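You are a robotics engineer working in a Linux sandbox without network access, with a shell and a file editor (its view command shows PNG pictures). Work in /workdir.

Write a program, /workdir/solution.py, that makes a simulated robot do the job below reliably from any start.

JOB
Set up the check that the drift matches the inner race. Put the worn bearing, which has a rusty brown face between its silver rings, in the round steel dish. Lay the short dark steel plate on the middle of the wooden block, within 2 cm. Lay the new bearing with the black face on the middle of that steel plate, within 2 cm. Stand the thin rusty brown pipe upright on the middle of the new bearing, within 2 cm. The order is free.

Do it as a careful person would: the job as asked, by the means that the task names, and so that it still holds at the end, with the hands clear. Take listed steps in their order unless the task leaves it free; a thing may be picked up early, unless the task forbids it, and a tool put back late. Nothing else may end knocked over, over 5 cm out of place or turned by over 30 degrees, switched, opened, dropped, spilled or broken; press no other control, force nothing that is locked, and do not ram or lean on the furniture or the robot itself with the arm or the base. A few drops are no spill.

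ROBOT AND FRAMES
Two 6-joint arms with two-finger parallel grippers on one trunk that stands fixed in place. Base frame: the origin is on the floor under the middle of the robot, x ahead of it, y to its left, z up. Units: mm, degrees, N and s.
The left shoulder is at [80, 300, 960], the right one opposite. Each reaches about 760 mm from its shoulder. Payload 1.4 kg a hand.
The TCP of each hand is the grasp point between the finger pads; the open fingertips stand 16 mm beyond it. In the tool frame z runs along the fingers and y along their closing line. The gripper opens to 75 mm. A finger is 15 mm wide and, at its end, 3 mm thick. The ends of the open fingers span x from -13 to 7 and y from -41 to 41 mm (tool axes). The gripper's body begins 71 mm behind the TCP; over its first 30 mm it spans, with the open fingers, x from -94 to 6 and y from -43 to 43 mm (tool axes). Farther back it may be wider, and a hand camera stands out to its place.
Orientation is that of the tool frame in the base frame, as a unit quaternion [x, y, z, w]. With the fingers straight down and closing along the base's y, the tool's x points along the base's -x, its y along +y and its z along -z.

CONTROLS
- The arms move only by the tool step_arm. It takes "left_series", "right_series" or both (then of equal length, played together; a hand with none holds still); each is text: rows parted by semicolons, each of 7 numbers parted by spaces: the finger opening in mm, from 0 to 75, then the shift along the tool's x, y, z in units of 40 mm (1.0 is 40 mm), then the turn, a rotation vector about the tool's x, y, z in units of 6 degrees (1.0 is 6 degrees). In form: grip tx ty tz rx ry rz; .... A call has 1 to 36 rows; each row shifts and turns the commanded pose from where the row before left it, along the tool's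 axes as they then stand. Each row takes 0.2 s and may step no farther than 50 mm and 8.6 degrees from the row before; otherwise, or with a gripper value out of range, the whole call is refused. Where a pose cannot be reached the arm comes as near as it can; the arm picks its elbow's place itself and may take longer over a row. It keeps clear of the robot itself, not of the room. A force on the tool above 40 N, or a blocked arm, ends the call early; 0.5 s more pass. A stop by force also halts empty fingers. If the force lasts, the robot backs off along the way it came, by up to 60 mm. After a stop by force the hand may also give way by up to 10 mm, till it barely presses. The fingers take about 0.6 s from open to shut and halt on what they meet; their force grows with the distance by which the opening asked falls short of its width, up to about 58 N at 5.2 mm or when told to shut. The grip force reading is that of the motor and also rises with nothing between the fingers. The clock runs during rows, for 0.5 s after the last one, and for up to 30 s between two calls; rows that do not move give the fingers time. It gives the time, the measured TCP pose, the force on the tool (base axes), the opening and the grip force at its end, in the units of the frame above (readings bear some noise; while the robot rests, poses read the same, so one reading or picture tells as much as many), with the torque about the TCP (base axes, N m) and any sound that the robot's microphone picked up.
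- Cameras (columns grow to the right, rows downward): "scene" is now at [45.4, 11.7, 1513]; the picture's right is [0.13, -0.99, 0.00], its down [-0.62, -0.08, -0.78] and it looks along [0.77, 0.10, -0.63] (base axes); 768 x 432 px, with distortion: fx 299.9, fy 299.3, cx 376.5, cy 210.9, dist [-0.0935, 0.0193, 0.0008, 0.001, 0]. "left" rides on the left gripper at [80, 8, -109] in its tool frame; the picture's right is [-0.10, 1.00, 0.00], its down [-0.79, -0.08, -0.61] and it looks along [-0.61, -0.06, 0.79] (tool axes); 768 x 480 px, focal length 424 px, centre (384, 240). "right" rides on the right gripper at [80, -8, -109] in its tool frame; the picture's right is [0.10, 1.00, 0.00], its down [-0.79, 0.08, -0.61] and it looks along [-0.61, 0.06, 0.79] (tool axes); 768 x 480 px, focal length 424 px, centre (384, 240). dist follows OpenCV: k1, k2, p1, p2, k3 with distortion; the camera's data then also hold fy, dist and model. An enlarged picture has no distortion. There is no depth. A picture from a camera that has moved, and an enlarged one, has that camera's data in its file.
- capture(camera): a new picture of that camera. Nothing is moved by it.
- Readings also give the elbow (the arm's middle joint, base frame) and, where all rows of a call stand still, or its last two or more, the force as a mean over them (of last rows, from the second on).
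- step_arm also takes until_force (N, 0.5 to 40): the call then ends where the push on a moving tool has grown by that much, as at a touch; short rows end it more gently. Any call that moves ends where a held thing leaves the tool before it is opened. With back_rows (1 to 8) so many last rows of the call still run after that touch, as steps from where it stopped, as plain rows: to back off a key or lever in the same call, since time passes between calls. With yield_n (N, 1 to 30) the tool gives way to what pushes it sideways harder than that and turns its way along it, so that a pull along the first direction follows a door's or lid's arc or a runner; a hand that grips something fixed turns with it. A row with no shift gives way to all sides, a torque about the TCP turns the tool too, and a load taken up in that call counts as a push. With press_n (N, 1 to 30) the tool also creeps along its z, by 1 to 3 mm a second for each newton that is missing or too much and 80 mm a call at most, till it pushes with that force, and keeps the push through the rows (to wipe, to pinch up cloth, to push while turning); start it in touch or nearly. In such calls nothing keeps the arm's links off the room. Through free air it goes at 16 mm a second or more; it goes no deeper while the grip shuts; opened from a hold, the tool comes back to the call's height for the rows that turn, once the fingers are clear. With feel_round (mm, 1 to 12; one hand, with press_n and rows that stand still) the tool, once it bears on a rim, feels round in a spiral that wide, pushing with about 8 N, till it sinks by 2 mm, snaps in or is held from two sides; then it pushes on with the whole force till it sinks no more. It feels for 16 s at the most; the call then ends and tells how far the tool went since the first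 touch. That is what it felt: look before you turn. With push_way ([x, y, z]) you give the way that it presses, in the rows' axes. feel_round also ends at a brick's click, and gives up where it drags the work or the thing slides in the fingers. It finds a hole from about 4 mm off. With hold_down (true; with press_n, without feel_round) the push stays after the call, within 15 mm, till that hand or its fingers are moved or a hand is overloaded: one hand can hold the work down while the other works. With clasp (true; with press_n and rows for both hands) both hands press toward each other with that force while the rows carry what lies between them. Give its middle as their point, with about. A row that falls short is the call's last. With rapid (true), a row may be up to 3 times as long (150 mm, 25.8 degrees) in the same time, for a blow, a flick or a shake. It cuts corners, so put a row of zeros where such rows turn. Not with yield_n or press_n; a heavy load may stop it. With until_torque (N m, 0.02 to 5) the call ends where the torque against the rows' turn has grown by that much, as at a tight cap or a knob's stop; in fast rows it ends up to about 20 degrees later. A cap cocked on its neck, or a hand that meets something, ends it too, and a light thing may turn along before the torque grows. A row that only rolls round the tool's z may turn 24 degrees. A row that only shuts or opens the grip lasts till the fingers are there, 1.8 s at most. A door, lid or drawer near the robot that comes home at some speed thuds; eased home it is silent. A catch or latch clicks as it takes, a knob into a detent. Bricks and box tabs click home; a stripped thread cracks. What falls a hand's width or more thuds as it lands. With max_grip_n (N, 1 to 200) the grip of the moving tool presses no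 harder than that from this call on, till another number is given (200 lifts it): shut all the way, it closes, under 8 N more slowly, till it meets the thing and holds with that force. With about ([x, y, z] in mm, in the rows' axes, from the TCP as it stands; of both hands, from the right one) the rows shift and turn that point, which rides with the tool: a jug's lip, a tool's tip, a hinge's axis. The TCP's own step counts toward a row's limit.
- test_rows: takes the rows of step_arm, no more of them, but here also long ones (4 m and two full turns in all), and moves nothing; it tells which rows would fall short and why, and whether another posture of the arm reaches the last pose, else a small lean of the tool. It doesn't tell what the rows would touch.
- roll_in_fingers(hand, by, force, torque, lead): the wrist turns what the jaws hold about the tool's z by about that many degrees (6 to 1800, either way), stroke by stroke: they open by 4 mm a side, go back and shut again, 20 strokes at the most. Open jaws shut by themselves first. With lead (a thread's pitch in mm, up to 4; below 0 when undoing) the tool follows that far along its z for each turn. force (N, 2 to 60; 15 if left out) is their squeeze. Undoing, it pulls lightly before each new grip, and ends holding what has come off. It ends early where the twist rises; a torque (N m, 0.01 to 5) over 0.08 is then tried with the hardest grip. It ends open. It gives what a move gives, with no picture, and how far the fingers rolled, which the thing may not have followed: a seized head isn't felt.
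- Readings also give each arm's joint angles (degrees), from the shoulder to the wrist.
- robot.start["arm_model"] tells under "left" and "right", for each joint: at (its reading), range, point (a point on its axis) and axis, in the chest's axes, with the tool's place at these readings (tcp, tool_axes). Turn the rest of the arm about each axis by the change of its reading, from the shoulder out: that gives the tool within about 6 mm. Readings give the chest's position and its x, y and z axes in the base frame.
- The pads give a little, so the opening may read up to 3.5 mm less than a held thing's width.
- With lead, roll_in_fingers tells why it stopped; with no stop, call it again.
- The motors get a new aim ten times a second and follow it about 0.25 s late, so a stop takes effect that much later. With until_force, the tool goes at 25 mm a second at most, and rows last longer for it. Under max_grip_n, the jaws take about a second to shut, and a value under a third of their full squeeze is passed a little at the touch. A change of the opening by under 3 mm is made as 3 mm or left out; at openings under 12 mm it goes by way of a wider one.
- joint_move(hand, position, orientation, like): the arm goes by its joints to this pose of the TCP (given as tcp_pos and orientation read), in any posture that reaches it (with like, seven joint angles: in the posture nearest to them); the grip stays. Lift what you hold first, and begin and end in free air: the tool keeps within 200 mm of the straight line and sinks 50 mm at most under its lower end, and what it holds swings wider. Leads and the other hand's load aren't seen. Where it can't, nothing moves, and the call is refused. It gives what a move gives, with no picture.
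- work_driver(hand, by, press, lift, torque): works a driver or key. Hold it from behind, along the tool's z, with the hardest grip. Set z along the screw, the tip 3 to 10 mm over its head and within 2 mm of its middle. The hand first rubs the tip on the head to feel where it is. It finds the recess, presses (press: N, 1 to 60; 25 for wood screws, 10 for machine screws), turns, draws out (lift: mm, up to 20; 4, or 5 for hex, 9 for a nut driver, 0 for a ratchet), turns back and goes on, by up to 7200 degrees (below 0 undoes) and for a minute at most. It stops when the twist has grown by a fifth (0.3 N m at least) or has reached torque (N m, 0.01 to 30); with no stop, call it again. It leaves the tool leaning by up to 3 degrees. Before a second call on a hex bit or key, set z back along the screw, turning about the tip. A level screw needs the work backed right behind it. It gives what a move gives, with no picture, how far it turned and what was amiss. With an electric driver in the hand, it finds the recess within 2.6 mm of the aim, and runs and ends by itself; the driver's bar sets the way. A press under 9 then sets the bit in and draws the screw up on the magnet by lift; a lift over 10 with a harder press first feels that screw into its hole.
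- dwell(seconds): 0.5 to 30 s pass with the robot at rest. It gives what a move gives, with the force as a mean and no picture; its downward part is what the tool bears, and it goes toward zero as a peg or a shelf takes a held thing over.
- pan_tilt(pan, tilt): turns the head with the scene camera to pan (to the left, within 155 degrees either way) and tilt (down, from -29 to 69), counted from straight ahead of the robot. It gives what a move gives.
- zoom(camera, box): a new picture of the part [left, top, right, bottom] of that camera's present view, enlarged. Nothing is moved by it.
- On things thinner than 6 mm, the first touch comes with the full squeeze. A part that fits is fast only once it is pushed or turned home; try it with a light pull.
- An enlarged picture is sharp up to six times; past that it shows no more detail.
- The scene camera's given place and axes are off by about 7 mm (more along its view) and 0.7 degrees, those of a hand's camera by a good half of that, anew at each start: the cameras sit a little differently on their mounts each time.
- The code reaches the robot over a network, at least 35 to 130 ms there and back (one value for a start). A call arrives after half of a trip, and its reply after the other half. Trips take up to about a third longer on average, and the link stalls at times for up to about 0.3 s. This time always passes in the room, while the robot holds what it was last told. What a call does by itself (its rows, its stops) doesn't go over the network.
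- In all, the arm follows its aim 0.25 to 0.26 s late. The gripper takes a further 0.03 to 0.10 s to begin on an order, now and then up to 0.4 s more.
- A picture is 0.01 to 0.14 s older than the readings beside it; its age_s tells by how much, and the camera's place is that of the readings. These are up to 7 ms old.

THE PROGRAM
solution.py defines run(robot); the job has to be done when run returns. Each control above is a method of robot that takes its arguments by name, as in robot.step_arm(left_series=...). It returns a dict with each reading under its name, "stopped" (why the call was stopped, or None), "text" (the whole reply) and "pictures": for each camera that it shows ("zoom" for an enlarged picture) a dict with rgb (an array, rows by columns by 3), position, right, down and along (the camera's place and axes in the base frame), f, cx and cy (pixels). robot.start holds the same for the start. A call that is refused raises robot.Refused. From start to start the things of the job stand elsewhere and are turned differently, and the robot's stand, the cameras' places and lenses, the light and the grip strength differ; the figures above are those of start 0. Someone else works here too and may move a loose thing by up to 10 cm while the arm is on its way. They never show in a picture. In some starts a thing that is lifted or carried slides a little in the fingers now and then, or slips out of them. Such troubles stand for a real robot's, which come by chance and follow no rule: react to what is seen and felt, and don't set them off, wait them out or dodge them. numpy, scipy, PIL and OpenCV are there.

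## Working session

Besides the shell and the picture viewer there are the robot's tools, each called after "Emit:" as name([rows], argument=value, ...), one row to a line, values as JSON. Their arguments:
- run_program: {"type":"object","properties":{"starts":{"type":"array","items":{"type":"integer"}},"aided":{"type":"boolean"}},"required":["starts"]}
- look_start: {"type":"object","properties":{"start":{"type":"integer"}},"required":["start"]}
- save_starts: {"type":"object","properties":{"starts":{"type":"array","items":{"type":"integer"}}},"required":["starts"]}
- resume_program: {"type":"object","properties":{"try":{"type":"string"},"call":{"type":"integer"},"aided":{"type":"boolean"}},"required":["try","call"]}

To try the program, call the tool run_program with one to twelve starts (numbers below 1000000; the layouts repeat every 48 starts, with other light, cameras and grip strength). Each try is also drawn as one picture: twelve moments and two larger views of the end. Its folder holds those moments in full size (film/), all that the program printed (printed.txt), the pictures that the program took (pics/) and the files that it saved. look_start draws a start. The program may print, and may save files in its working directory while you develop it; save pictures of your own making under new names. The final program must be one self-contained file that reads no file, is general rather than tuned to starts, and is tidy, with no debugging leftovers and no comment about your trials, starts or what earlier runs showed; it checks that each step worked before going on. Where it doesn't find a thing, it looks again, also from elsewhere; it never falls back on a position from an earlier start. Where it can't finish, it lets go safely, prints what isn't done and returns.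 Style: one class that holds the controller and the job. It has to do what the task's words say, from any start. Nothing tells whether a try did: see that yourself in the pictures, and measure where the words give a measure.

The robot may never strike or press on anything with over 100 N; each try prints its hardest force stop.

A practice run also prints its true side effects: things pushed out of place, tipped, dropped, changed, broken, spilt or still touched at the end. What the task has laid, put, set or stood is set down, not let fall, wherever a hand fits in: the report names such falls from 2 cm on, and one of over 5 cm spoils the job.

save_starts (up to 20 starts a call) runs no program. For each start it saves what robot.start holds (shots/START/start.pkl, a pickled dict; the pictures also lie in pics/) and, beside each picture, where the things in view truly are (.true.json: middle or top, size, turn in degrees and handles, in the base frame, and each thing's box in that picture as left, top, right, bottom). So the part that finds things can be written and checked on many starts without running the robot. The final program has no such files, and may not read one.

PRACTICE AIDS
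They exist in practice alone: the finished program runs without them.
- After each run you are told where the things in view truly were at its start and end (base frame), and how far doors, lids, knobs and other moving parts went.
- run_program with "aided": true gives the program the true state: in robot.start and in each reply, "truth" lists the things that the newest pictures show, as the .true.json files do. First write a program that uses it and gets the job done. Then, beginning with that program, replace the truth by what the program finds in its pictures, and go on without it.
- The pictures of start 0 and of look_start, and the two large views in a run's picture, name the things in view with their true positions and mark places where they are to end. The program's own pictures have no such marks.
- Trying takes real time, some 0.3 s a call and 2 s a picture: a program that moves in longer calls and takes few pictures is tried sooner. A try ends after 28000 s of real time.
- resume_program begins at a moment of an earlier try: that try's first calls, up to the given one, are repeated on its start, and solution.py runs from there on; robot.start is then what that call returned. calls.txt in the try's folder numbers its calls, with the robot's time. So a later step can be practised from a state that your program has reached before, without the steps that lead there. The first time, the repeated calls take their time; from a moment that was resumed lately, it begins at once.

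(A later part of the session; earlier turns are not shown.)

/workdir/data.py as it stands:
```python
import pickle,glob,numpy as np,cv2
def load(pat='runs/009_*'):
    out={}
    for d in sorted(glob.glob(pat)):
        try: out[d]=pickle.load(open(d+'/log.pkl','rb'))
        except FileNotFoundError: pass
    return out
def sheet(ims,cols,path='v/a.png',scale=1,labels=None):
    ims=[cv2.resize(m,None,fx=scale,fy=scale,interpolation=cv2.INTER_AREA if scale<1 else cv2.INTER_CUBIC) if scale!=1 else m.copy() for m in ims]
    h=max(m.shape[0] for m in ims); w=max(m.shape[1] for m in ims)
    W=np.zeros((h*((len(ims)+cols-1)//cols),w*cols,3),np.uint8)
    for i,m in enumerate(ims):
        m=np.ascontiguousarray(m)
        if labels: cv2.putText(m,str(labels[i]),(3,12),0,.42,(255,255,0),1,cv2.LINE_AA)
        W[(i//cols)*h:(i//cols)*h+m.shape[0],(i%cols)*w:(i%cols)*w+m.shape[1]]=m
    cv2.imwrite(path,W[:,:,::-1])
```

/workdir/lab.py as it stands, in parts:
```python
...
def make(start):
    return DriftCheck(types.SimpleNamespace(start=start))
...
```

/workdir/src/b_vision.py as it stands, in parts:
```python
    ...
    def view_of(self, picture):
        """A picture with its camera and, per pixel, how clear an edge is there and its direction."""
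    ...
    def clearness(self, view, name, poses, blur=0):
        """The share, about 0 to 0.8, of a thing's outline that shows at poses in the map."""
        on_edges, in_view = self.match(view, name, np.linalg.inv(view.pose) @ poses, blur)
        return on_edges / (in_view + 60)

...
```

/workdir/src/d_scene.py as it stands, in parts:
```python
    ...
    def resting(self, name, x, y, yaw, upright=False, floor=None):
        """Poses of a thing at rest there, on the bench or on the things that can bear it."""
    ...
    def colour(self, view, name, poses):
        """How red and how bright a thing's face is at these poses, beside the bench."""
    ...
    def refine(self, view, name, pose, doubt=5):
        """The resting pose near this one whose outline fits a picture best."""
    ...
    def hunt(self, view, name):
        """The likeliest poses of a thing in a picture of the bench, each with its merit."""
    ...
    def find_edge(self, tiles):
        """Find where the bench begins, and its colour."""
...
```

```bash
cd /workdir && cat src/e_plan.py src/f_job.py
```

```text
    # ---------------------------------------------------------------- planning

    def room(self, arm, poses, opening, leave_out=(), bench=False):
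        """The least distance from the hand, and what it holds, to the mapped things.

        The fingers and their load may touch the things in leave_out, and the bench unless it is
        asked for; the rest of the hand may touch nothing."""
        fingers, rest = self.hand_points(opening)
        if arm.held:
            fingers = np.vstack([fingers, self.apply(arm.hold, self.hull(arm.held))])
        fingers, rest = self.apply(poses, fingers), self.apply(poses, rest)
        gaps = [rest[..., 2] - BENCH] + ([fingers[..., 2] - BENCH] if bench else [])
        for name in self.things.keys() - {arm.held}:
            gaps.append(self.distance(name, rest))
            if name not in leave_out:
                gaps.append(self.distance(name, fingers))
        return np.concatenate(gaps, -1).min(-1)

    def rate(self, arm, poses, opening, leave_out, margin):
        """Joints for tool poses that are come down to from above, and a cost (inf: no way)."""
        joints, spare = self.inverse(arm, poses)
        cost = np.full(len(poses), np.inf)
        ok = spare > 2 * margin
        if ok.any():
            room = np.min([self.room(arm, self.true_pose(arm, joints[ok] - lift * SHOULDER),
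                                     opening, leave_out) for lift in (0, 2)], 0)
            cost[ok] = np.where(room < margin - 3, np.inf,
                                np.maximum(0, 18 - room) ** 2 / 15
                                + np.maximum(0, 22 - spare[ok]) ** 2 / 40
                                + np.abs(joints[ok, 4] - 90) / 30 + np.abs(joints[ok, 5]) / 60)
        return joints, cost

    @staticmethod
    def opening_for(name):
        return 2 * (HALF[name][1] + (10 if name == "pipe" else PLAY))

    def holds(self, name):
        """The ways to hold a thing, as its poses in the tool's axes, and a cost for each."""
        if name == "pipe":
            heading, lean, along = self.grid((0, 180), range(-30, 41, 10), [0])
        elif name == "plate":
            heading, lean, along = self.grid((0, 180), range(12, 52, 3), (-14, 0, 14))
        else:
            heading, lean, along = self.grid([0], range(15, 52, 3), [0])
        thing = self.resting(name, 0.0, 0.0, 0.0, floor=0)
        axes = self.tool_axes(heading, lean)
        tools = self.pose(axes, np.outer(along, (1, 0, 0)) - axes @ PINCH)
        tips = self.apply(tools, np.array([(6, 0, 16), (-9, 0, 15)]))
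        tools[:, 2, 3] += (4 if name == "pipe" else 1.5) - tips[..., 2].min(1)
        return np.linalg.inv(tools) @ thing, np.abs(along) / 4 + np.abs(lean) / 25

    def alike(self, name, pose, free_yaw=False):
        """Poses that do as well as this one, or nearly, for the fingers; and a cost for each."""
        if name == "pipe" and pose[2, 2] < 0.5:
            spin = np.array([-12.0, -6, 0, 6, 12])
            return pose @ self.pose(self.turn("Z", spin)), spin ** 2 / 50
        if name == "plate" and not free_yaw:
            yaw, aside = self.grid((-8, 0, 8), (-3, 0, 3))
            return (pose @ self.pose(self.turn("Z", yaw), np.outer(aside, (0, 1, 0))),
                    np.abs(yaw) / 2 + np.abs(aside))
        yaw = np.arange(0, 360, 10)
        return pose @ self.pose(self.turn("Z", yaw)), np.zeros(len(yaw))

    def goals(self, name):
        """The poses at which a thing may be set down for the job, and a cost for each."""
        x, y, _ = self.place(GOAL[name])
        shifts = [(0, 0), (-20, 0), (-14, 14), (-14, -14)] if name == "worn" else [(0, 0)]
        poses = [self.alike(name, self.resting(name, x + dx, y + dy, 0.0, upright=True), True)[0]
                 for dx, dy in shifts]
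        poses = np.concatenate(poses)
        return poses, np.linalg.norm(poses[:, :2, 3] - (x, y), axis=1) / 6

    def reach(self, arm, name, choices, holds, leave_out, margin=2.5):
        """Tool poses, joints and costs for each choice of a thing's pose and each hold."""
        poses, extra = choices
        tools = (poses[:, None] @ np.linalg.inv(holds)).reshape(-1, 4, 4)
        joints, cost = self.rate(arm, tools, self.opening_for(name), leave_out, margin)
        if name == "pipe" and poses[0, 2, 2] > 0.5:
            # The hand has to slope down to the pipe, and leave it in the scene camera's sight.
            sight = self.heading(poses[0, :3, 3] - self.scene["position"])
            aside = np.abs(self.heading(tools[:, :3, 2]) - sight)
            cost += np.maximum(0, 55 - aside) / 2 + 20 * np.abs(tools[:, 2, 2] + 0.35)
        return tools, joints, cost.reshape(len(poses), -1) + extra[:, None]

    def free_spots(self, name):
        """Resting poses on the bench, well clear of its edge and of the other things."""
        yaws = {"pipe": range(0, 360, 20), "plate": range(0, 180, 20)}.get(name, [0])
        x, y, yaw = self.grid(self.edge + np.array([50, 85, 120, 155]), range(-400, 401, 50), yaws)
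        spots = self.resting(name, x, y, yaw, floor=BENCH)
        points = self.apply(spots, self.hull(name))
        free = points[..., 0].min(1) > self.edge + 25
        free &= np.linalg.norm(spots[:, :2, 3] - self.place("dish")[:2], axis=1) > 75
        for other in self.things.keys() - {name}:
            free &= self.distance(other, points).min(1) > 25
        spots = spots[free]
        nearest = np.argsort(np.linalg.norm(spots[:, :3, 3] - self.place(name), axis=1))
        return spots[nearest[:150]]

    def plan(self, name):
        """A thing's next move: its cost, the arm, the hold, where to and onto what.

        Where no one hold serves both ends, the move is to a free spot, for a new hold."""
        holds, effort = self.holds(name)

        def costs(choices, leave_out):
            return np.array([self.reach(arm, name, choices, holds, leave_out)[2] for arm in self.arms])

        goals = self.goals(name)
        take = costs(self.alike(name, self.things[name]), self.under(name)).min(1) + effort
        give = costs(goals, self.may_touch(name, GOAL[name])).min(1)
        hand, hold = np.unravel_index(np.argmin(take + give), take.shape)
        move = SimpleNamespace(name=name, cost=(take + give).min(), arm=self.arms[hand],
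                               hold=holds[hold], goals=goals, onto=GOAL[name])
        if move.cost > 30 and np.isfinite(take).any() and np.isfinite(give).any():
            spots = self.free_spots(name)
            choices = [self.alike(name, spot) for spot in spots]
            between = costs([np.concatenate(part) for part in zip(*choices)], (name,))
            between = between.reshape(len(self.arms), len(spots), -1, len(holds)).min(2)
            onward = (between + (give + effort)[:, None]).min((0, 2))
            detour = 10 + np.linalg.norm(spots[:, :3, 3] - self.place(name), axis=1) / 40
            total = take[:, None] + between + (onward + detour)[:, None]
            hand, spot, hold = np.unravel_index(np.argmin(total), total.shape)
            if total.min() < move.cost:
                move = SimpleNamespace(name=name, cost=total.min(), arm=self.arms[hand],
                                       hold=holds[hold], goals=choices[spot], onto=None)
        return move

    def choose(self, arm, name, choices, hold, leave_out):
        """The tool's pose and the joints for the best of a thing's poses, with this hold."""
        tools, joints, cost = self.reach(arm, name, choices, hold[None], leave_out, margin=0.5)
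        cost = cost[:, 0] + np.abs(joints - self.joints(arm)).sum(1) / 100
        if not np.isfinite(cost).any():
            raise RuntimeError(f"the {arm.hand} hand has no way to go on with the {name}")
        return tools[np.argmin(cost)], joints[np.argmin(cost)]

    @staticmethod
    def may_touch(name, onto):
        """What the fingers may come close to as they set a thing down."""
        return (name,) if onto in (None, "dish") else (name, onto)

    def under(self, name):
        """A thing, and the things that it lies on."""
        foot = self.place(name) - (0, 0, np.abs(self.things[name][2, :3]) @ HALF[name] + 2)
        return (name, *(other for other in self.things if self.distance(other, foot) < 0))

    def view_joints(self, arm, joints, back, up):
        """Joints that draw the hand back from a pose and raise it, for its camera to look."""
        tool = self.true_pose(arm, joints)
        behind = tool[:3, 0] * 0.6 - tool[:3, 2] * 0.8
        behind[2] = 0
        tool[:3, 3] += back * behind / np.linalg.norm(behind)
        for height in (up, up / 2, 0):
            higher, spare = self.inverse(arm, self.pose(place=(0, 0, height)) @ tool[None])
            if spare[0] > 3:
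                joints = higher[0]
                break
        return self.raised(arm, joints, up - height)

    # ---------------------------------------------------------------- the job

    def check_grip(self, arm):
        gap = self.now[arm.hand + "_finger_gap"]
        if not -5 < gap - 2 * HALF[arm.held][1] < 3:
            raise RuntimeError(f"the {arm.held} isn't in the fingers (gap {gap:.0f} mm)")

    def sight(self, arm, target, doubt):
        """Look from the hand: check its hold, and find the hand's place beside the target."""
        view = self.hand_view(arm)
        if arm.held:
            self.see_hold(arm, view)
        if target and self.locate(arm, view, target, doubt) < CLEAR:
            raise RuntimeError(f"the {target} isn't where it was")

    def look_out(self, arm):
        """Hold a hand high before the block, and find that hand's place in the map."""
        toward = self.place("block") - arm.points[0]
        heading, reach = self.heading(toward), np.linalg.norm(toward[:2])
        place = arm.points[0] + toward * min(reach - 90, 520) / reach
        place[2] = BENCH + 130
        joints, _ = self.inverse(arm, self.pose(self.tool_axes([heading], 25), place))
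        self.travel(arm, joints[0])
        self.sight(arm, "block", 1.3)

    def hover(self, arm, joints, height):
        above = self.raised(arm, joints, height)
        self.settle(arm, self.true_pose(arm, above), (1.5, 1.5, 4), 4)

    def pick(self, arm, name, hold):
        """Take a thing up with this hold."""
        def choose():
            return self.choose(arm, name, self.alike(name, self.things[name]), hold, self.under(name))

        arm.opening = self.opening_for(name)
        self.travel(arm, self.view_joints(arm, choose()[1], 45, 65))
        self.sight(arm, name, 0.8)
        self.travel(arm, self.raised(arm, choose()[1], 40), 12)
        self.hover(arm, choose()[1], 32)
        self.sight(arm, name, 0.3)
        tool, joints = choose()
        self.hover(arm, joints, 24)
        self.lift(arm, 0.8 * (tool - self.true_pose(arm))[2, 3], 5)
        self.settle(arm, tool, (2, 2, 1.5))
        self.note("closing", arm, tool)
        self.grip(arm, 0)
        arm.held, arm.hold = name, hold.copy()
        arm.hold[2, 3] += (np.linalg.inv(self.true_pose(arm)) @ self.things[name] - hold)[2, 3]
        arm.hold[0, 3] += (np.linalg.inv(self.true_pose(arm)) @ self.things[name] - hold)[0, 3]
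        self.check_grip(arm)
        self.lift(arm, 35)
        self.sight(arm, None, 0)

    def touch_down(self, arm):
        """Lower the hand until what it holds is borne."""
        for _ in range(4):
            down = -self.true_pose(arm)[2, :3]
            height = self.true_pose(arm)[2, 3]
            self.play(arm, np.zeros((8, 6)), press_n=3, push_way=[float(v) for v in down])
            self.note("touch", arm)
            if height - self.true_pose(arm)[2, 3] < 1.5:
                return
        raise RuntimeError(f"the {arm.held} met nothing to bear it")

    def let_go(self, arm):
        """Open the fingers and take the hand away."""
        name = arm.held
        self.things[name] = self.at_rest(name, self.true_pose(arm) @ arm.hold)
        self.grip(arm, self.opening_for(name))
        arm.held = None
        self.note("released", arm, name)
        if name == "pipe" and self.things[name][2, 2] > 0.5:
            self.grip(arm, 75)
            back = self.true_pose(arm) @ self.pose(place=np.outer(np.linspace(0, -70, 8), (0, 0, 1)))
            self.follow(arm, self.inverse(arm, back)[0], 7)
        self.lift(arm, 45)

    def put(self, arm, goals, onto):
        """Set the held thing down at one of the goals."""
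        name = arm.held

        def choose():
            return self.choose(arm, name, self.goals(name) if onto else goals, arm.hold,
                               self.may_touch(name, onto))

        standing = name == "pipe" and onto
        if onto and not standing:
            self.travel(arm, self.view_joints(arm, choose()[1], 55, 50))
            self.sight(arm, onto, 0.8)
        self.travel(arm, self.raised(arm, choose()[1], 35), 15)
        self.hover(arm, choose()[1], 25)
        if standing:
            self.see_pipe(arm, 1)
            self.hover(arm, choose()[1], 15)
            self.see_pipe(arm, 0.5)
        else:
            self.sight(arm, None, 0)
        tool, joints = choose()
        self.hover(arm, joints, 10)
        self.note("hover", arm, tool)
        self.touch_down(arm)
        if standing:
            self.see_pipe(arm, 0.5)
        self.check_grip(arm)
        self.let_go(arm)

    def see_pipe(self, arm, doubt):
        """Find the hand's place in the map from how the scene camera sees the pipe in it."""
        self.check_grip(arm)
        pipe = self.true_pose(arm) @ arm.hold
        view = self.scene_view(pipe[:3, 3] - (0, 0, 20), (35, 35, 100))
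        eye, middle = view.pose[:3, 3], pipe[:3, 3]

        def score(steps, blur):
            poses = self.nudged(pipe, steps[:, :6], middle)
            poses[:, :3, 3] += steps[:, 6:] * (poses[:, :3, 3] - eye)
            return self.clearness(view, "pipe", poses, blur)

        spread = (*(doubt * np.array([8, 8, 0, 3, 3, 0])), 0.01)
        steps = np.array([self.search(score, spread, (8, 4, 2, 1, 0, 0)) for _ in range(3)])
        clear = score(steps, 0)
        pipe = self.nudged(pipe, steps[np.argmax(clear), :6], middle)
        self.note("pipe", arm, view, pipe, steps[np.argmax(clear)], clear)
        if clear.max() > 0.2:
            self.seen_at(arm, pipe @ np.linalg.inv(arm.hold))

    def off_middle(self, name):
        """How far a thing lies from the middle of what it is to lie on (inf: not on it)."""
        if name not in self.things or GOAL[name] not in self.things:
            return np.inf
        if abs(self.goals(name)[0][0, 2, 3] - self.place(name)[2]) > 1:
            return np.inf
        return np.linalg.norm((self.place(name) - self.place(GOAL[name]))[:2])

    def undone(self):
        return [name for name in GOAL if self.off_middle(name) > (45 if name == "worn" else 13)]

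    def recover(self):
        """Set down what a hand still holds, and raise the hands."""
        for arm in self.arms:
            if arm.held and self.now[arm.hand + "_finger_gap"] > 10:
                self.touch_down(arm)
                self.let_go(arm)
            elif np.abs(self.joints(arm) - PARK).max() > 8:
                arm.held = None
                self.grip(arm, 55)
                self.lift(arm, 45)

    def run(self):
        for arm in self.arms:
            self.lift(arm, 50, 15)
            self.park(arm)
        self.aim_head(0)
        self.survey()
        for arm in self.arms:
            self.look_out(arm)
            self.park(arm)
        for _ in range(10):
            undone = self.undone()
            ready = [name for name in undone if GOAL[name] not in undone and name in self.things]
            moves = [self.plan(name) for name in ready if name != "pipe" or len(ready) == 1]
            move = min(moves, key=lambda move: move.cost, default=None)
            if move is None or not np.isfinite(move.cost):
                break
            self.note("move", move)
            try:
                self.pick(move.arm, move.name, move.hold)
                self.put(move.arm, move.goals, move.onto)
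            except RuntimeError as trouble:
                print(trouble)
                self.recover()
            self.survey()
        print("not done:", self.undone())
```

```bash
cd /workdir && cat src/z_dev.py lab.py mk.sh; ls runs; ls runs/014_start0 | head -80
```

```text
import pickle, time, traceback
np.set_printoptions(precision=1, suppress=True, linewidth=200)
TN={'worn bearing':'worn','new bearing':'new','short press plate':'plate','hardwood block':'block','steel drift pipe':'pipe','steel parts dish':'dish'}
def draw(J,im,view,name,P,col=(0,255,0)):
    eye=-P[:3,3]@P[:3,:3]
    if name in ROUND:
        sp=J.turn('Z',J.heading(eye)); P=P@J.pose(sp); eye=eye@sp
    pl,w,*ns=J.outline(name); f=np.maximum(*[eye@n.T-(pl*n).sum(1) for n in ns])>0
    for a,b in zip(J.pixels(view,J.apply(P,pl-.15*w))[f],J.pixels(view,J.apply(P,pl+.15*w))[f]):
        if np.abs(a).max()<3000 and np.abs(b).max()<3000: cv2.line(im,tuple(np.int32(a*16)),tuple(np.int32(b*16)),col,1,cv2.LINE_AA,4)
class Spy:
    def __init__(s,robot): s.r=robot; s.start=robot.start; s.Refused=robot.Refused; s.n=0; s.truth={}
    def __getattr__(s,k):
        def f(**kw):
            s.n+=1; r=getattr(s.r,k)(**kw)
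            for a in r.get('truth') or []:
                if a['name'] in TN and 'centre' in a: s.truth[TN[a['name']]]=(s.n,np.array(a['centre']),a['yaw'],a['tilt'])
            return r
        return f
class Dev(DriftCheck):
    def __init__(s,robot):
        s.f=open('log.txt','w'); s.k=0; s.recs=[]; super().__init__(Spy(robot))
    def log(s,*a): print('%3d %5.1f'%(s.robot.n,s.now['clock']),*a,file=s.f,flush=True)
    def tr(s,n):
        t=s.robot.truth.get(n)
        return '' if t is None or s.robot.n-t[0]>1 else 'TRUE %s y%.0f t%.1f'%t[1:]
    def save(s,view,tag,extra=(),skip=None):
        im=(view.rgb*(.7+.3*view.seen[...,None])).astype(np.uint8)
        for n,P in s.things.items():
            if n!=skip: draw(s,im,view,n,np.linalg.inv(view.pose)@P)
        for n,P in extra: draw(s,im,view,n,P,(0,255,255))
        s.k+=1; cv2.imwrite('d%03d_%s.jpg'%(s.robot.n,tag),im[:,:,::-1])
    def note(s,what,*a):
        rv=lambda R: Rotation.from_matrix(R).as_rotvec(degrees=True)
        if what=='found': s.fm=getattr(s,'fm',{}); s.fm[a[0]]=a[1]
        elif what=='survey':
            s.log('survey edge',s.edge,' '.join('%s %.2f %s'%(n,s.fm[n],s.place(n).round().astype(int) if n in s.things else 'MISSING') for n in NAMES))
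            for i,v in enumerate(a[0]): s.save(v,'survey%d'%i)
        elif what=='located':
            arm,view,t,c=a; s.log('  located',t,'%.2f'%c,'tw',rv(arm.twist),'sh',arm.shift,'q',s.joints(arm).round().astype(int))
            s.save(view,'loc_'+t,[(arm.held,np.linalg.inv(view.mount)@arm.hold)] if arm.held else (),arm.held)
        elif what=='hold':
            arm,view,st,c=a; H=s.nudged(arm.hold,st,arm.hold[:3,3]); s.log('  hold',arm.held,'%.2f'%c,'step',st,'at',H[:3,3],'gap',s.now[arm.hand+'_finger_gap'],s.tr(arm.held))
            s.save(view,'hold_'+arm.held,[(arm.held,np.linalg.inv(view.mount)@H)],arm.held)
        elif what in('closing','hover'):
            arm,tool=a; P=s.true_pose(arm); s.log(' ',what,'err',(P-tool)[:3,3],rv(P[:3,:3]@tool[:3,:3].T),'F',s.now[arm.hand+'_contact_force'],'q',s.joints(arm).round().astype(int))
        elif what in('touch','released'):
            arm=a[0]; P=s.true_pose(arm)@arm.hold; s.log(' ',what,'thing',P[:3,3],'z',P[:3,2]*57.3,'F',s.now[arm.hand+'_contact_force'])
        elif what=='pipe':
            arm,view,P,st,c=a; s.log('  pipe',c*100,'step',st[:6],'%.3f'%st[6],'off',P[:3,3]-67.5*P[:3,2]-s.place('new')-(0,0,6),'tilt',P[:2,2]*57.3,'q',s.joints(arm).round().astype(int),s.tr('pipe'))
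            s.save(view,'pipe',[('pipe',np.linalg.inv(view.pose)@P)],'pipe')
        elif what=='move':
            m=a[0]; s.log('MOVE',m.name,m.arm.hand,'%.0f'%m.cost,'onto',m.onto,m.goals[0][0,:3,3])
        else: s.log(what,*a)
def run(robot):
    J=Dev(robot); t=time.time()
    import builtins
    global print
    print=lambda *a,**k: builtins.print(*a,**k) if k else (builtins.print(*a),J.log('PRINT',*a))
    try: J.run()
    except Exception: J.log(traceback.format_exc()); builtins.print(traceback.format_exc()[-600:])
    J.log('end real %.0f'%(time.time()-t))
import numpy as np,cv2,pickle,glob,types,time
from data import *
np.set_printoptions(precision=1,suppress=True,linewidth=170)
import os
SRC=''.join(open(f).read() for f in sorted(glob.glob('/workdir/src/[a-f]_*.py')))
exec(compile(SRC,'sol','exec'))
def make(start):
    return DriftCheck(types.SimpleNamespace(start=start))
def draw(J,im,view,name,cam_pose,col=(0,255,0),k=1):
    P=cam_pose.copy(); eye=-P[:3,3]@P[:3,:3]
    if name in ROUND:
        sp=J.turn('Z',J.heading(eye)); P=P@J.pose(sp); eye=eye@sp
    pl,w,*ns=J.outline(name); f=np.maximum(*[eye@n.T-(pl*n).sum(1) for n in ns])>0
    for a,b in zip(J.pixels(view,J.apply(P,pl-.2*w))[f],J.pixels(view,J.apply(P,pl+.2*w))[f]):
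        if np.abs(a).max()<5000: cv2.line(im,tuple(np.int32(((a+.5)*k-.5)*16)),tuple(np.int32(((b+.5)*k-.5)*16)),col,1,cv2.LINE_AA,4)
def toolpose(st,h): return DriftCheck.pose(Rotation.from_quat(st[h+'_orientation']).as_matrix(),st[h+'_tcp_pos'])
import json
TN={'worn bearing':'worn','new bearing':'new','short press plate':'plate','hardwood block':'block','steel drift pipe':'pipe','steel parts dish':'dish'}
def layout(s):
    out={}
    for f in sorted(glob.glob(f'/workdir/shots/{s}/pics/*.true.json')):
        t=json.load(open(f)); t=t if isinstance(t,list) else t.get('things',t)
        for a in t:
            if a['name'] in TN and 'centre' in a: out[TN[a['name']]]=DriftCheck.pose(DriftCheck.turn('ZX',a['yaw'],a['tilt']),a['centre'])
    return out
cd /workdir && cat src/[a-f]_*.py src/z_dev.py > solution.py && python3 -m pyflakes solution.py 2>/dev/null; python3 -c "import solution"
002_start1
005_start0
006_start0
007_start0
008_start1
009_start18
009_start2
009_start26
009_start30
009_start39
009_start6
010_start3
011_start3
011_start4
012_start0
012_start2
013_start0
014_start0
calls.txt
d009_survey0.jpg
d009_survey1.jpg
d011_loc_block.jpg
d014_loc_block.jpg
d017_loc_plate.jpg
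d020_loc_plate.jpg
d026_hold_plate.jpg
d028_hold_plate.jpg
d028_loc_block.jpg
d034_hold_plate.jpg
d045_survey0.jpg
d045_survey1.jpg
d047_loc_new.jpg
d050_loc_new.jpg
d058_hold_new.jpg
d065_survey0.jpg
d065_survey1.jpg
d067_loc_new.jpg
d070_loc_new.jpg
d077_hold_new.jpg
d079_hold_new.jpg
d079_loc_plate.jpg
d082_hold_new.jpg
d093_survey0.jpg
d093_survey1.jpg
d095_loc_worn.jpg
d099_loc_worn.jpg
d106_hold_worn.jpg
d108_hold_worn.jpg
d108_loc_dish.jpg
d111_hold_worn.jpg
d123_survey0.jpg
d123_survey1.jpg
d125_loc_pipe.jpg
d129_loc_pipe.jpg
d136_hold_pipe.jpg
d141_hold_pipe.jpg
d151_survey0.jpg
d151_survey1.jpg
film
film.png
log.txt
pics
printed.txt
solution.py
```

```bash
cd /workdir && cat runs/014_start0/log.txt; cat data.py; cat feas.py; ls runs/014_start0/pics | tail -12
```

```text
  9  10.6 survey edge 479.0 block 0.67 [626 -88 879] dish 0.52 [608 264 881] plate 0.66 [517  16 866] new 0.69 [598  28 866] worn 0.62 [661  25 866] pipe 0.51 [ 529 -234  872]
 11  22.2   located block 0.64 tw [-2.  -3.1 -0.7] sh [-1.4 -9.7  6.7] q [34 50 31 73 90  0]
 14  35.4   located block 0.62 tw [-1.7  0.9  0.6] sh [ -0.3 -10.9  -0.8] q [20 47 35 72 90  0]
 15  41.5 MOVE plate right 4 onto block [625.8 -88.3 904. ]
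 17  49.4   located plate 0.67 tw [-1.8 -0.9  1.2] sh [  2.5 -14.7   0.2] q [ 24  48  48  63  56 -60]
 20  53.6   located plate 0.68 tw [-1.8 -0.4  1.1] sh [  1.9 -15.7  -2.6] q [ 30  51  51  52  58 -56]
 23  58.3   closing err [-0.5 -0.4  0.5] [-0.3 -0.1 -0.2] F [-0.5, -0.2, 1.8] q [ 30  55  50  52  58 -55]
 26  61.5   hold plate 0.62 step [ 1.2  0.2 -0.6  0.4 -0.5 -0.3] at [ 2.7  0.2 13.9] gap 37.4 TRUE [509.  16. 867.] y-90 t1.0
 28  66.3   hold plate 0.65 step [-1.   0.   0.7 -0.8 -0.   0.4] at [ 1.7  0.2 14.7] gap 37.4 TRUE [ 560. -105.  958.] y-149 t3.0
 28  66.3   located block 0.62 tw [-2.2  1.2  0.5] sh [-2.3 -9.6 -3.1] q [20 36 64 43 84 -8]
 34  73.4   hold plate 0.61 step [-0.4  0.1 -0.1  0.6 -0.4 -0.6] at [ 1.2  0.3 14.6] gap 37.4 TRUE [623. -86. 918.] y-150 t1.0
 37  77.0   hover err [1.3 1.  8.5] [ 0.3 -0.9 -0.1] F [1.0, -0.1, -2.6] q [21 53 46 41 86 -7]
 38  79.3   touch thing [630.5 -84.6 907.6] z [-1.7 -0.9 57.3] F [5.8, 3.4, 2.6]
 39  81.5   touch thing [630.7 -85.7 906.9] z [-1.9 -0.9 57.3] F [6.3, 1.5, 2.2]
 40  82.8   released thing [635.7 -83.8 910.2] z [-3.2 -1.4 57.2] F [0.4, 0.3, 0.6]
 45  91.7 survey edge 479.0 block 0.40 [626 -88 879] dish 0.56 [608 264 881] plate 0.74 [633 -87 904] new 0.72 [598  28 866] worn 0.68 [661  25 866] pipe 0.51 [ 529 -234  872]
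 45  91.7 MOVE new right 4 onto plate [633.  -86.6 916. ]
 47 104.0   located new 0.69 tw [-1.   2.3 -0.5] sh [ 1.  -9.7 -7.4] q [ 39  46  56  37 112  21]
 50 108.2   located new 0.65 tw [-1.5  2.7 -0.6] sh [-1.4 -7.1 -9.6] q [ 36  54  51  28 110  19]
 55 115.0   closing err [ 0.7 -0.6  0.9] [ 0.  -0.2  0.1] F [0.7, 1.0, 0.7] q [ 36  57  51  28 110  19]
 58 118.1   hold new 0.67 step [-0.7  0.6  9.   0.4 11.4 -0.8] at [ 2.5  0.6 21.6] gap 38.5 TRUE [594.  28. 875.] y-179 t1.0
 59 120.3 PRINT the right arm was stopped: stopped in row 4 (right hand): the held thing left the tool; the commanded pose is now the measured one
 65 131.1 survey edge 479.0 block 0.38 [626 -88 879] dish 0.56 [608 264 881] plate 0.74 [633 -87 904] new 0.72 [598  28 866] worn 0.66 [661  25 866] pipe 0.52 [ 528 -234  872]
 65 131.1 MOVE new right 4 onto plate [633.1 -86.6 916. ]
 67 143.8   located new 0.68 tw [-1.   2.3 -0.5] sh [ 0.5 -9.4 -7.1] q [ 38  45  55  39 110  22]
 70 148.1   located new 0.66 tw [-1.3  2.5  0. ] sh [-2.6 -7.8 -8.1] q [ 36  59  41  36 109  20]
 74 153.6   closing err [ 0.  -0.5  0.7] [ 0.3 -0.3 -0. ] F [2.9, 2.6, 2.8] q [ 36  61  42  35 109  19]
 77 156.7   hold new 0.70 step [ 2.4 -2.1  2.9  0.1 13.9  0.2] at [ 4.8 -2.1 16.5] gap 38.5 TRUE [596.  29. 875.] y-177 t0.0
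 79 159.9   hold new 0.67 step [ 1.3 -0.1 -1.8  0.5  0.1 -0.6] at [ 6.1 -2.2 14.7] gap 38.5 TRUE [573. -99. 979.] y-167 t15.0
 79 159.9   located plate 0.57 tw [-2.2  1.8  0. ] sh [-0.5 -8.7 -5.6] q [22 21 94  5 93  2]
 82 163.9   hold new 0.65 step [-1.7  0.5  2.6 -0.3  0.  -0.8] at [ 4.4 -1.7 17.3] gap 38.5 TRUE [629. -80. 943.] y-168 t16.0
 85 167.5   hover err [ 0.9  0.  10.2] [ 0.4 -0.7 -0.1] F [1.9, 0.7, 0.9] q [22 37 82  3 94  2]
 86 169.8   touch thing [636.4 -85.5 920.4] z [-1.6 -0.7 57.3] F [-0.7, 0.3, 1.6]
 87 172.0   touch thing [639.6 -84.2 920.6] z [-2.8 -1.2 57.2] F [-0.5, 1.1, 3.6]
 88 173.7   released thing [639.3 -83.2 921.6] z [-2.9 -1.3 57.2] F [0.4, 0.6, 0.3]
 93 182.6 survey edge 479.0 block 0.34 [626 -88 879] dish 0.57 [608 264 881] plate 0.68 [633 -87 904] new 0.69 [639 -84 916] worn 0.66 [661  25 866] pipe 0.51 [ 528 -234  872]
 93 182.6 MOVE worn left 18 onto dish [608.1 263.9 868. ]
 95 194.2   located worn 0.68 tw [-2.  -3.  -0.2] sh [-2.8 -4.7  9.9] q [24 47 57 31 91  2]
 99 199.4   located worn 0.57 tw [-2.3 -2.8  0.2] sh [-5.2 -5.9  8.8] q [24 63 38 30 91  3]
103 205.0   closing err [-1.2 -0.3 -0. ] [-0.3 -0.1  0.1] F [-3.0, 0.8, 0.9] q [24 66 37 31 90  3]
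106 208.6   hold worn 0.67 step [-2.7  1.5  4.4 -1.2  7.8  0.7] at [ 1.1  1.5 17.7] gap 38.7 TRUE [654.  28. 870.] y-128 t1.0
108 216.2   hold worn 0.67 step [ 0.5 -0.3 -0.2 -1.2  0.1 -0.2] at [ 1.7  1.3 17.5] gap 38.7 TRUE [578. 214. 929.] y-40 t9.0
108 216.2   located dish 0.49 tw [ 0.2 -1.3 -3.6] sh [-4.2 -8.1  6.1] q [ 21  57  37  78 142  87]
111 220.5   hold worn 0.69 step [-0.9  0.4 -6.4 -0.6 -2.   1.4] at [ 0.7  1.7 11.1] gap 38.7 TRUE [596. 273. 898.] y-41 t9.0
115 230.1   hover err [ 1.7 -1.1 13.5] [ 0.1 -0.9  0.2] F [0.6, -0.9, 1.0] q [  3  32 101  -7  90   0]
116 232.3   touch thing [616.6 263.7 878.3] z [-3.   0.1 57.2] F [1.4, -0.6, 2.1]
117 234.6   touch thing [621.4 263.4 879.8] z [-4.6  0.2 57.1] F [-1.3, -1.1, 4.2]
118 235.8   released thing [619.1 263.6 875.1] z [-4.1  0.2 57.2] F [-2.4, -0.3, 4.3]
123 243.3 survey edge 479.0 block 0.34 [626 -88 879] dish 0.57 [608 264 881] plate 0.68 [633 -87 904] new 0.69 [639 -84 916] worn 0.54 [628 275 868] pipe 0.52 [ 528 -234  872]
123 243.3 MOVE pipe right 17 onto None [ 529. -250.  872.]
125 252.9   located pipe 0.51 tw [-2.9  1.4  0.5] sh [  0.5 -12.9   2.8] q [10 34 66 68 92  4]
129 257.9   located pipe 0.48 tw [-2.3  1.5  0.6] sh [ -3.8 -12.8   3. ] q [11 44 59 62 94  4]
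133 263.3   closing err [-0.1  0.1  0.4] [-0.  -0.1 -0.1] F [-8.8, -2.0, 1.0] q [10 49 56 63 93  4]
136 267.0   hold pipe 0.49 step [ 4.1  0.3 -0.6  0.1 -0.1  0. ] at [3.7 0.3 8.8] gap 23.6 TRUE [ 524. -222.  876.] y-73 t92.0
141 275.2   hold pipe 0.42 step [ 8.  -0.   6.4 -0.1 -0.3  0.8] at [11.6  0.2 15.3] gap 23.0 TRUE [ 536. -239.  883.] y9 t94.0
143 277.6   hover err [ 0.7 -0.9 10.3] [-0.2 -1.8 -0. ] F [-7.3, -2.1, -1.8] q [ 10  46  59  68  81 -71]
144 279.9   touch thing [ 531.1 -250.8  879.2] z [-10.  -56.4  -0.2] F [2.9, -1.3, 3.5]
145 282.1   touch thing [ 530.5 -250.   878.8] z [ -9.9 -56.4  -0.1] F [2.4, -0.4, 3.7]
146 283.7   released thing [ 530.7 -251.2  878.8] z [-10.  -56.4  -0. ] F [1.2, -0.8, 0.2]
151 292.8 survey edge 479.0 block 0.34 [626 -88 879] dish 0.58 [608 264 881] plate 0.68 [633 -87 904] new 0.69 [639 -84 916] worn 0.54 [628 275 868] pipe 0.05 MISSING
151 292.8 PRINT not done: ['pipe']
151 292.8 end real 320
import pickle,glob,numpy as np,cv2
def load(pat='runs/009_*'):
    out={}
    for d in sorted(glob.glob(pat)):
        try: out[d]=pickle.load(open(d+'/log.pkl','rb'))
        except FileNotFoundError: pass
    return out
def sheet(ims,cols,path='v/a.png',scale=1,labels=None):
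    ims=[cv2.resize(m,None,fx=scale,fy=scale,interpolation=cv2.INTER_AREA if scale<1 else cv2.INTER_CUBIC) if scale!=1 else m.copy() for m in ims]
    h=max(m.shape[0] for m in ims); w=max(m.shape[1] for m in ims)
    W=np.zeros((h*((len(ims)+cols-1)//cols),w*cols,3),np.uint8)
    for i,m in enumerate(ims):
        m=np.ascontiguousarray(m)
        if labels: cv2.putText(m,str(labels[i]),(3,12),0,.42,(255,255,0),1,cv2.LINE_AA)
        W[(i//cols)*h:(i//cols)*h+m.shape[0],(i%cols)*w:(i%cols)*w+m.shape[1]]=m
    cv2.imwrite(path,W[:,:,::-1])
from lab import *
import sys
def desc(J,n,p):
    c,a,H,G,on=p
    if not np.isfinite(c): return '%s:NONE'%n
    t,q,co=J.reach(a,n,J.alike(n,J.things[n]),H[None],J.under(n)); i=np.argmin(co)
    ln=np.degrees(np.arccos(-t[i,2,2])); r=J.room(a,t[i][None],J.opening_for(n),J.under(n))[0]
    return '%s:%s%.0f L%.0f r%.0f e%.0f%s'%(n[:2],a.hand[0],c,ln,r,q[i,2],'' if on else ' VIA(%.0f,%.0f,%.0f)'%(G[0][0,0,3]-J.edge,G[0][0,1,3],J.heading(G[0][0,:3,2 if n=='pipe' else 0])))
for s in (map(int,sys.argv[1:]) if sys.argv[1:] else range(48)):
    s0=pickle.load(open('shots/%d/start.pkl'%s,'rb')); J=make(s0); T=layout(s); J.scene=s0['pictures']['scene']
    if len(T)<6: print(s,'missing',set(NAMES)-set(T)); continue
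    P=T['pipe']; T['pipe']=J.resting('pipe',P[0,3],P[1,3],J.heading(P[:3,2]),floor=BENCH); J.things=T; J.edge=P[0,3]-47
    out=[]; t0=time.time()
    for n in ('plate','new','worn','pipe'):
        for k in range(3):
            p=J.plan(n); out.append(desc(J,n,p))
            if not np.isfinite(p[0]): J.things[n]=J.goals(n)[0][0]; break
            t,q,co=J.reach(p[1],n,p[3],p[2][None],(n,p[4]) if n!='worn' else (n,)); G=p[3][0][np.argmin(co)]
            J.things[n]=G if p[4] else J.resting(n,G[0,3],G[1,3],J.heading(G[:3,2 if n=='pipe' else 0]),floor=BENCH)
            if p[4]: break
    print(s,' | '.join(out),'%.0fs'%(time.time()-t0),flush=True)
157_right.json
157_right.png
164_right.json
164_right.png
170_right.json
170_right.png
179_zoom.json
179_zoom.png
180_zoom.json
180_zoom.png
181_zoom.json
181_zoom.png
```

View /workdir/start0/pics/000_scene.png

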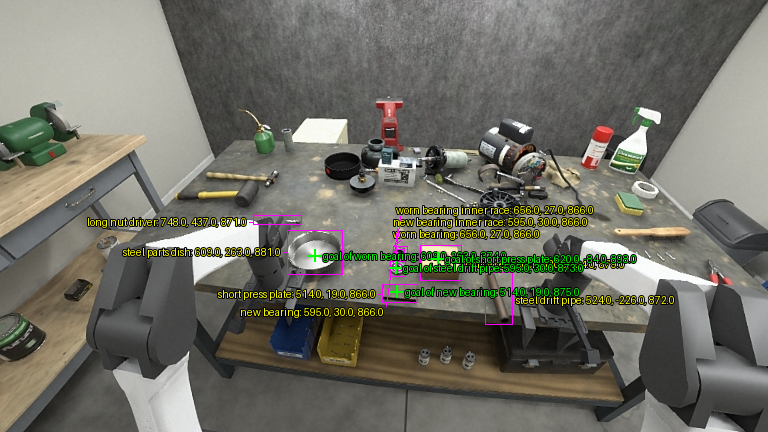

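View /workdir/runs/014_start0/d151_survey0.jpg

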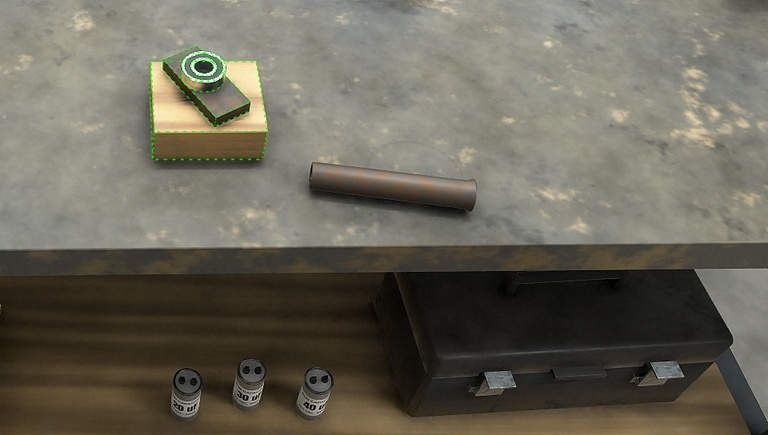

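```bash
cd /workdir && cat runs/014_start0/pics/179_zoom.json | head -40; ls runs/014_start0/pics | tr '\n' ' '; cat mont.py
```

```text
{"position": [38.4, 0.1, 1498.9], "right": [0.002, -1.0, 0.0], "down": [-0.7417, -0.0015, -0.6707], "along": [0.6707, 0.0014, -0.7417], "f": 914.7, "cx": 109.4, "cy": 130.4, "age_s": 0.053}000_left.json 000_left.png 000_right.json 000_right.png 000_scene.json 000_scene.png 007_scene.json 007_scene.png 008_zoom.json 008_zoom.png 009_zoom.json 009_zoom.png 010_zoom.json 010_zoom.png 013_left.json 013_left.png 018_right.json 018_right.png 023_right.json 023_right.png 026_right.json 026_right.png 034_right.json 034_right.png 036_right.json 036_right.png 043_right.json 043_right.png 055_zoom.json 055_zoom.png 056_zoom.json 056_zoom.png 057_zoom.json 057_zoom.png 060_right.json 060_right.png 063_right.json 063_right.png 073_right.json 073_right.png 080_zoom.json 080_zoom.png 081_zoom.json 081_zoom.png 082_zoom.json 082_zoom.png 085_right.json 085_right.png 088_right.json 088_right.png 096_right.json 096_right.png 098_right.json 098_right.png 102_right.json 102_right.png 113_zoom.json 113_zoom.png 114_zoom.json 114_zoom.png 115_zoom.json 115_zoom.png 118_left.json 118_left.png 122_left.json 122_left.png 130_left.json 130_left.png 133_left.json 133_left.png 136_left.json 136_left.png 148_zoom.json 148_zoom.png 149_zoom.json 149_zoom.png 150_zoom.json 150_zoom.png 152_right.json 152_right.png 157_right.json 157_right.png 164_right.json 164_right.png 170_right.json 170_right.png 179_zoom.json 179_zoom.png 180_zoom.json 180_zoom.png 181_zoom.json 181_zoom.png import sys
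from PIL import Image
out=sys.argv[1]; cols=int(sys.argv[2]); sc=float(sys.argv[3]); fs=sys.argv[4:]
from PIL import ImageDraw
ims=[Image.open(f).convert('RGB') for f in fs]
ims=[m.resize((int(m.width*sc),int(m.height*sc)),Image.LANCZOS) if sc!=1 else m for m in ims]
w=max(m.width for m in ims); h=max(m.height for m in ims)
W=Image.new('RGB',(w*cols,h*((len(ims)+cols-1)//cols)))
for i,m in enumerate(ims):
    ImageDraw.Draw(m).text((2,2),'/'.join(fs[i].replace('/pics','').split('/')[-2:]),fill=(255,255,0))
    W.paste(m,((i%cols)*w,(i//cols)*h))
W.save(out)
```

```bash
cd /workdir && cat >> lab.py <<'EOF'
def pic(path):
    d=json.load(open(path+'.json')); d['rgb']=cv2.imread(path+'.png')[:,:,::-1].copy(); return d
EOF
cat > t1.py <<'EOF'
from lab import *
np.set_printoptions(precision=2)
J=make(pickle.load(open('shots/0/start.pkl','rb')))
R='runs/014_start0/pics/'
tiles=[J.view_of(pic(R+n)) for n in ('179_zoom','180_zoom')]
for v,y in zip(tiles,(-200,240)): v.middle=y
J.find_edge(tiles)
for m,p in J.hunt(tiles[0],'pipe'): print('%.2f'%m,p[:3,3],p[:3,2],J.colour(tiles[0],'pipe',p[None]),J.clearness(tiles[0],'pipe',p[None]))
P=J.resting('pipe',538.,-240.,-100.)
P=J.refine(tiles[0],'pipe',P,10); print(P[:3,3],P[:3,2],J.colour(tiles[0],'pipe',P[None]),J.clearness(tiles[0],'pipe',P[None]))
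EOF
python3 t1.py; python3 mont.py v/a.png 2 1 runs/014_start0/pics/181_zoom.png runs/014_start0/pics/150_zoom.png
```

```text
0.21 [ 530.33 -240.7   872.  ] [0.19 0.98 0.  ] (array([0.13], dtype=float32), array([-1.21], dtype=float32)) [0.51]
0.47 [ 587.42 -104.76  872.  ] [0. 1. 0.] (array([0.21], dtype=float32), array([-0.48], dtype=float32)) [0.47]
0.22 [ 533.67 -239.94  872.  ] [0.3  0.96 0.  ] (array([0.13], dtype=float32), array([-0.98], dtype=float32)) [0.46]
0.32 [ 540.47 -217.1   872.  ] [0.29 0.96 0.  ] (array([0.13], dtype=float32), array([-0.76], dtype=float32)) [0.32]
0.21 [ 530.37 -240.46  872.  ] [0.22 0.98 0.  ] (array([0.09], dtype=float32), array([-1.2], dtype=float32)) [0.51]
[ 530.48 -240.66  872.  ] [-0.19 -0.98  0.  ] (array([0.14], dtype=float32), array([-1.19], dtype=float32)) [0.53]
```

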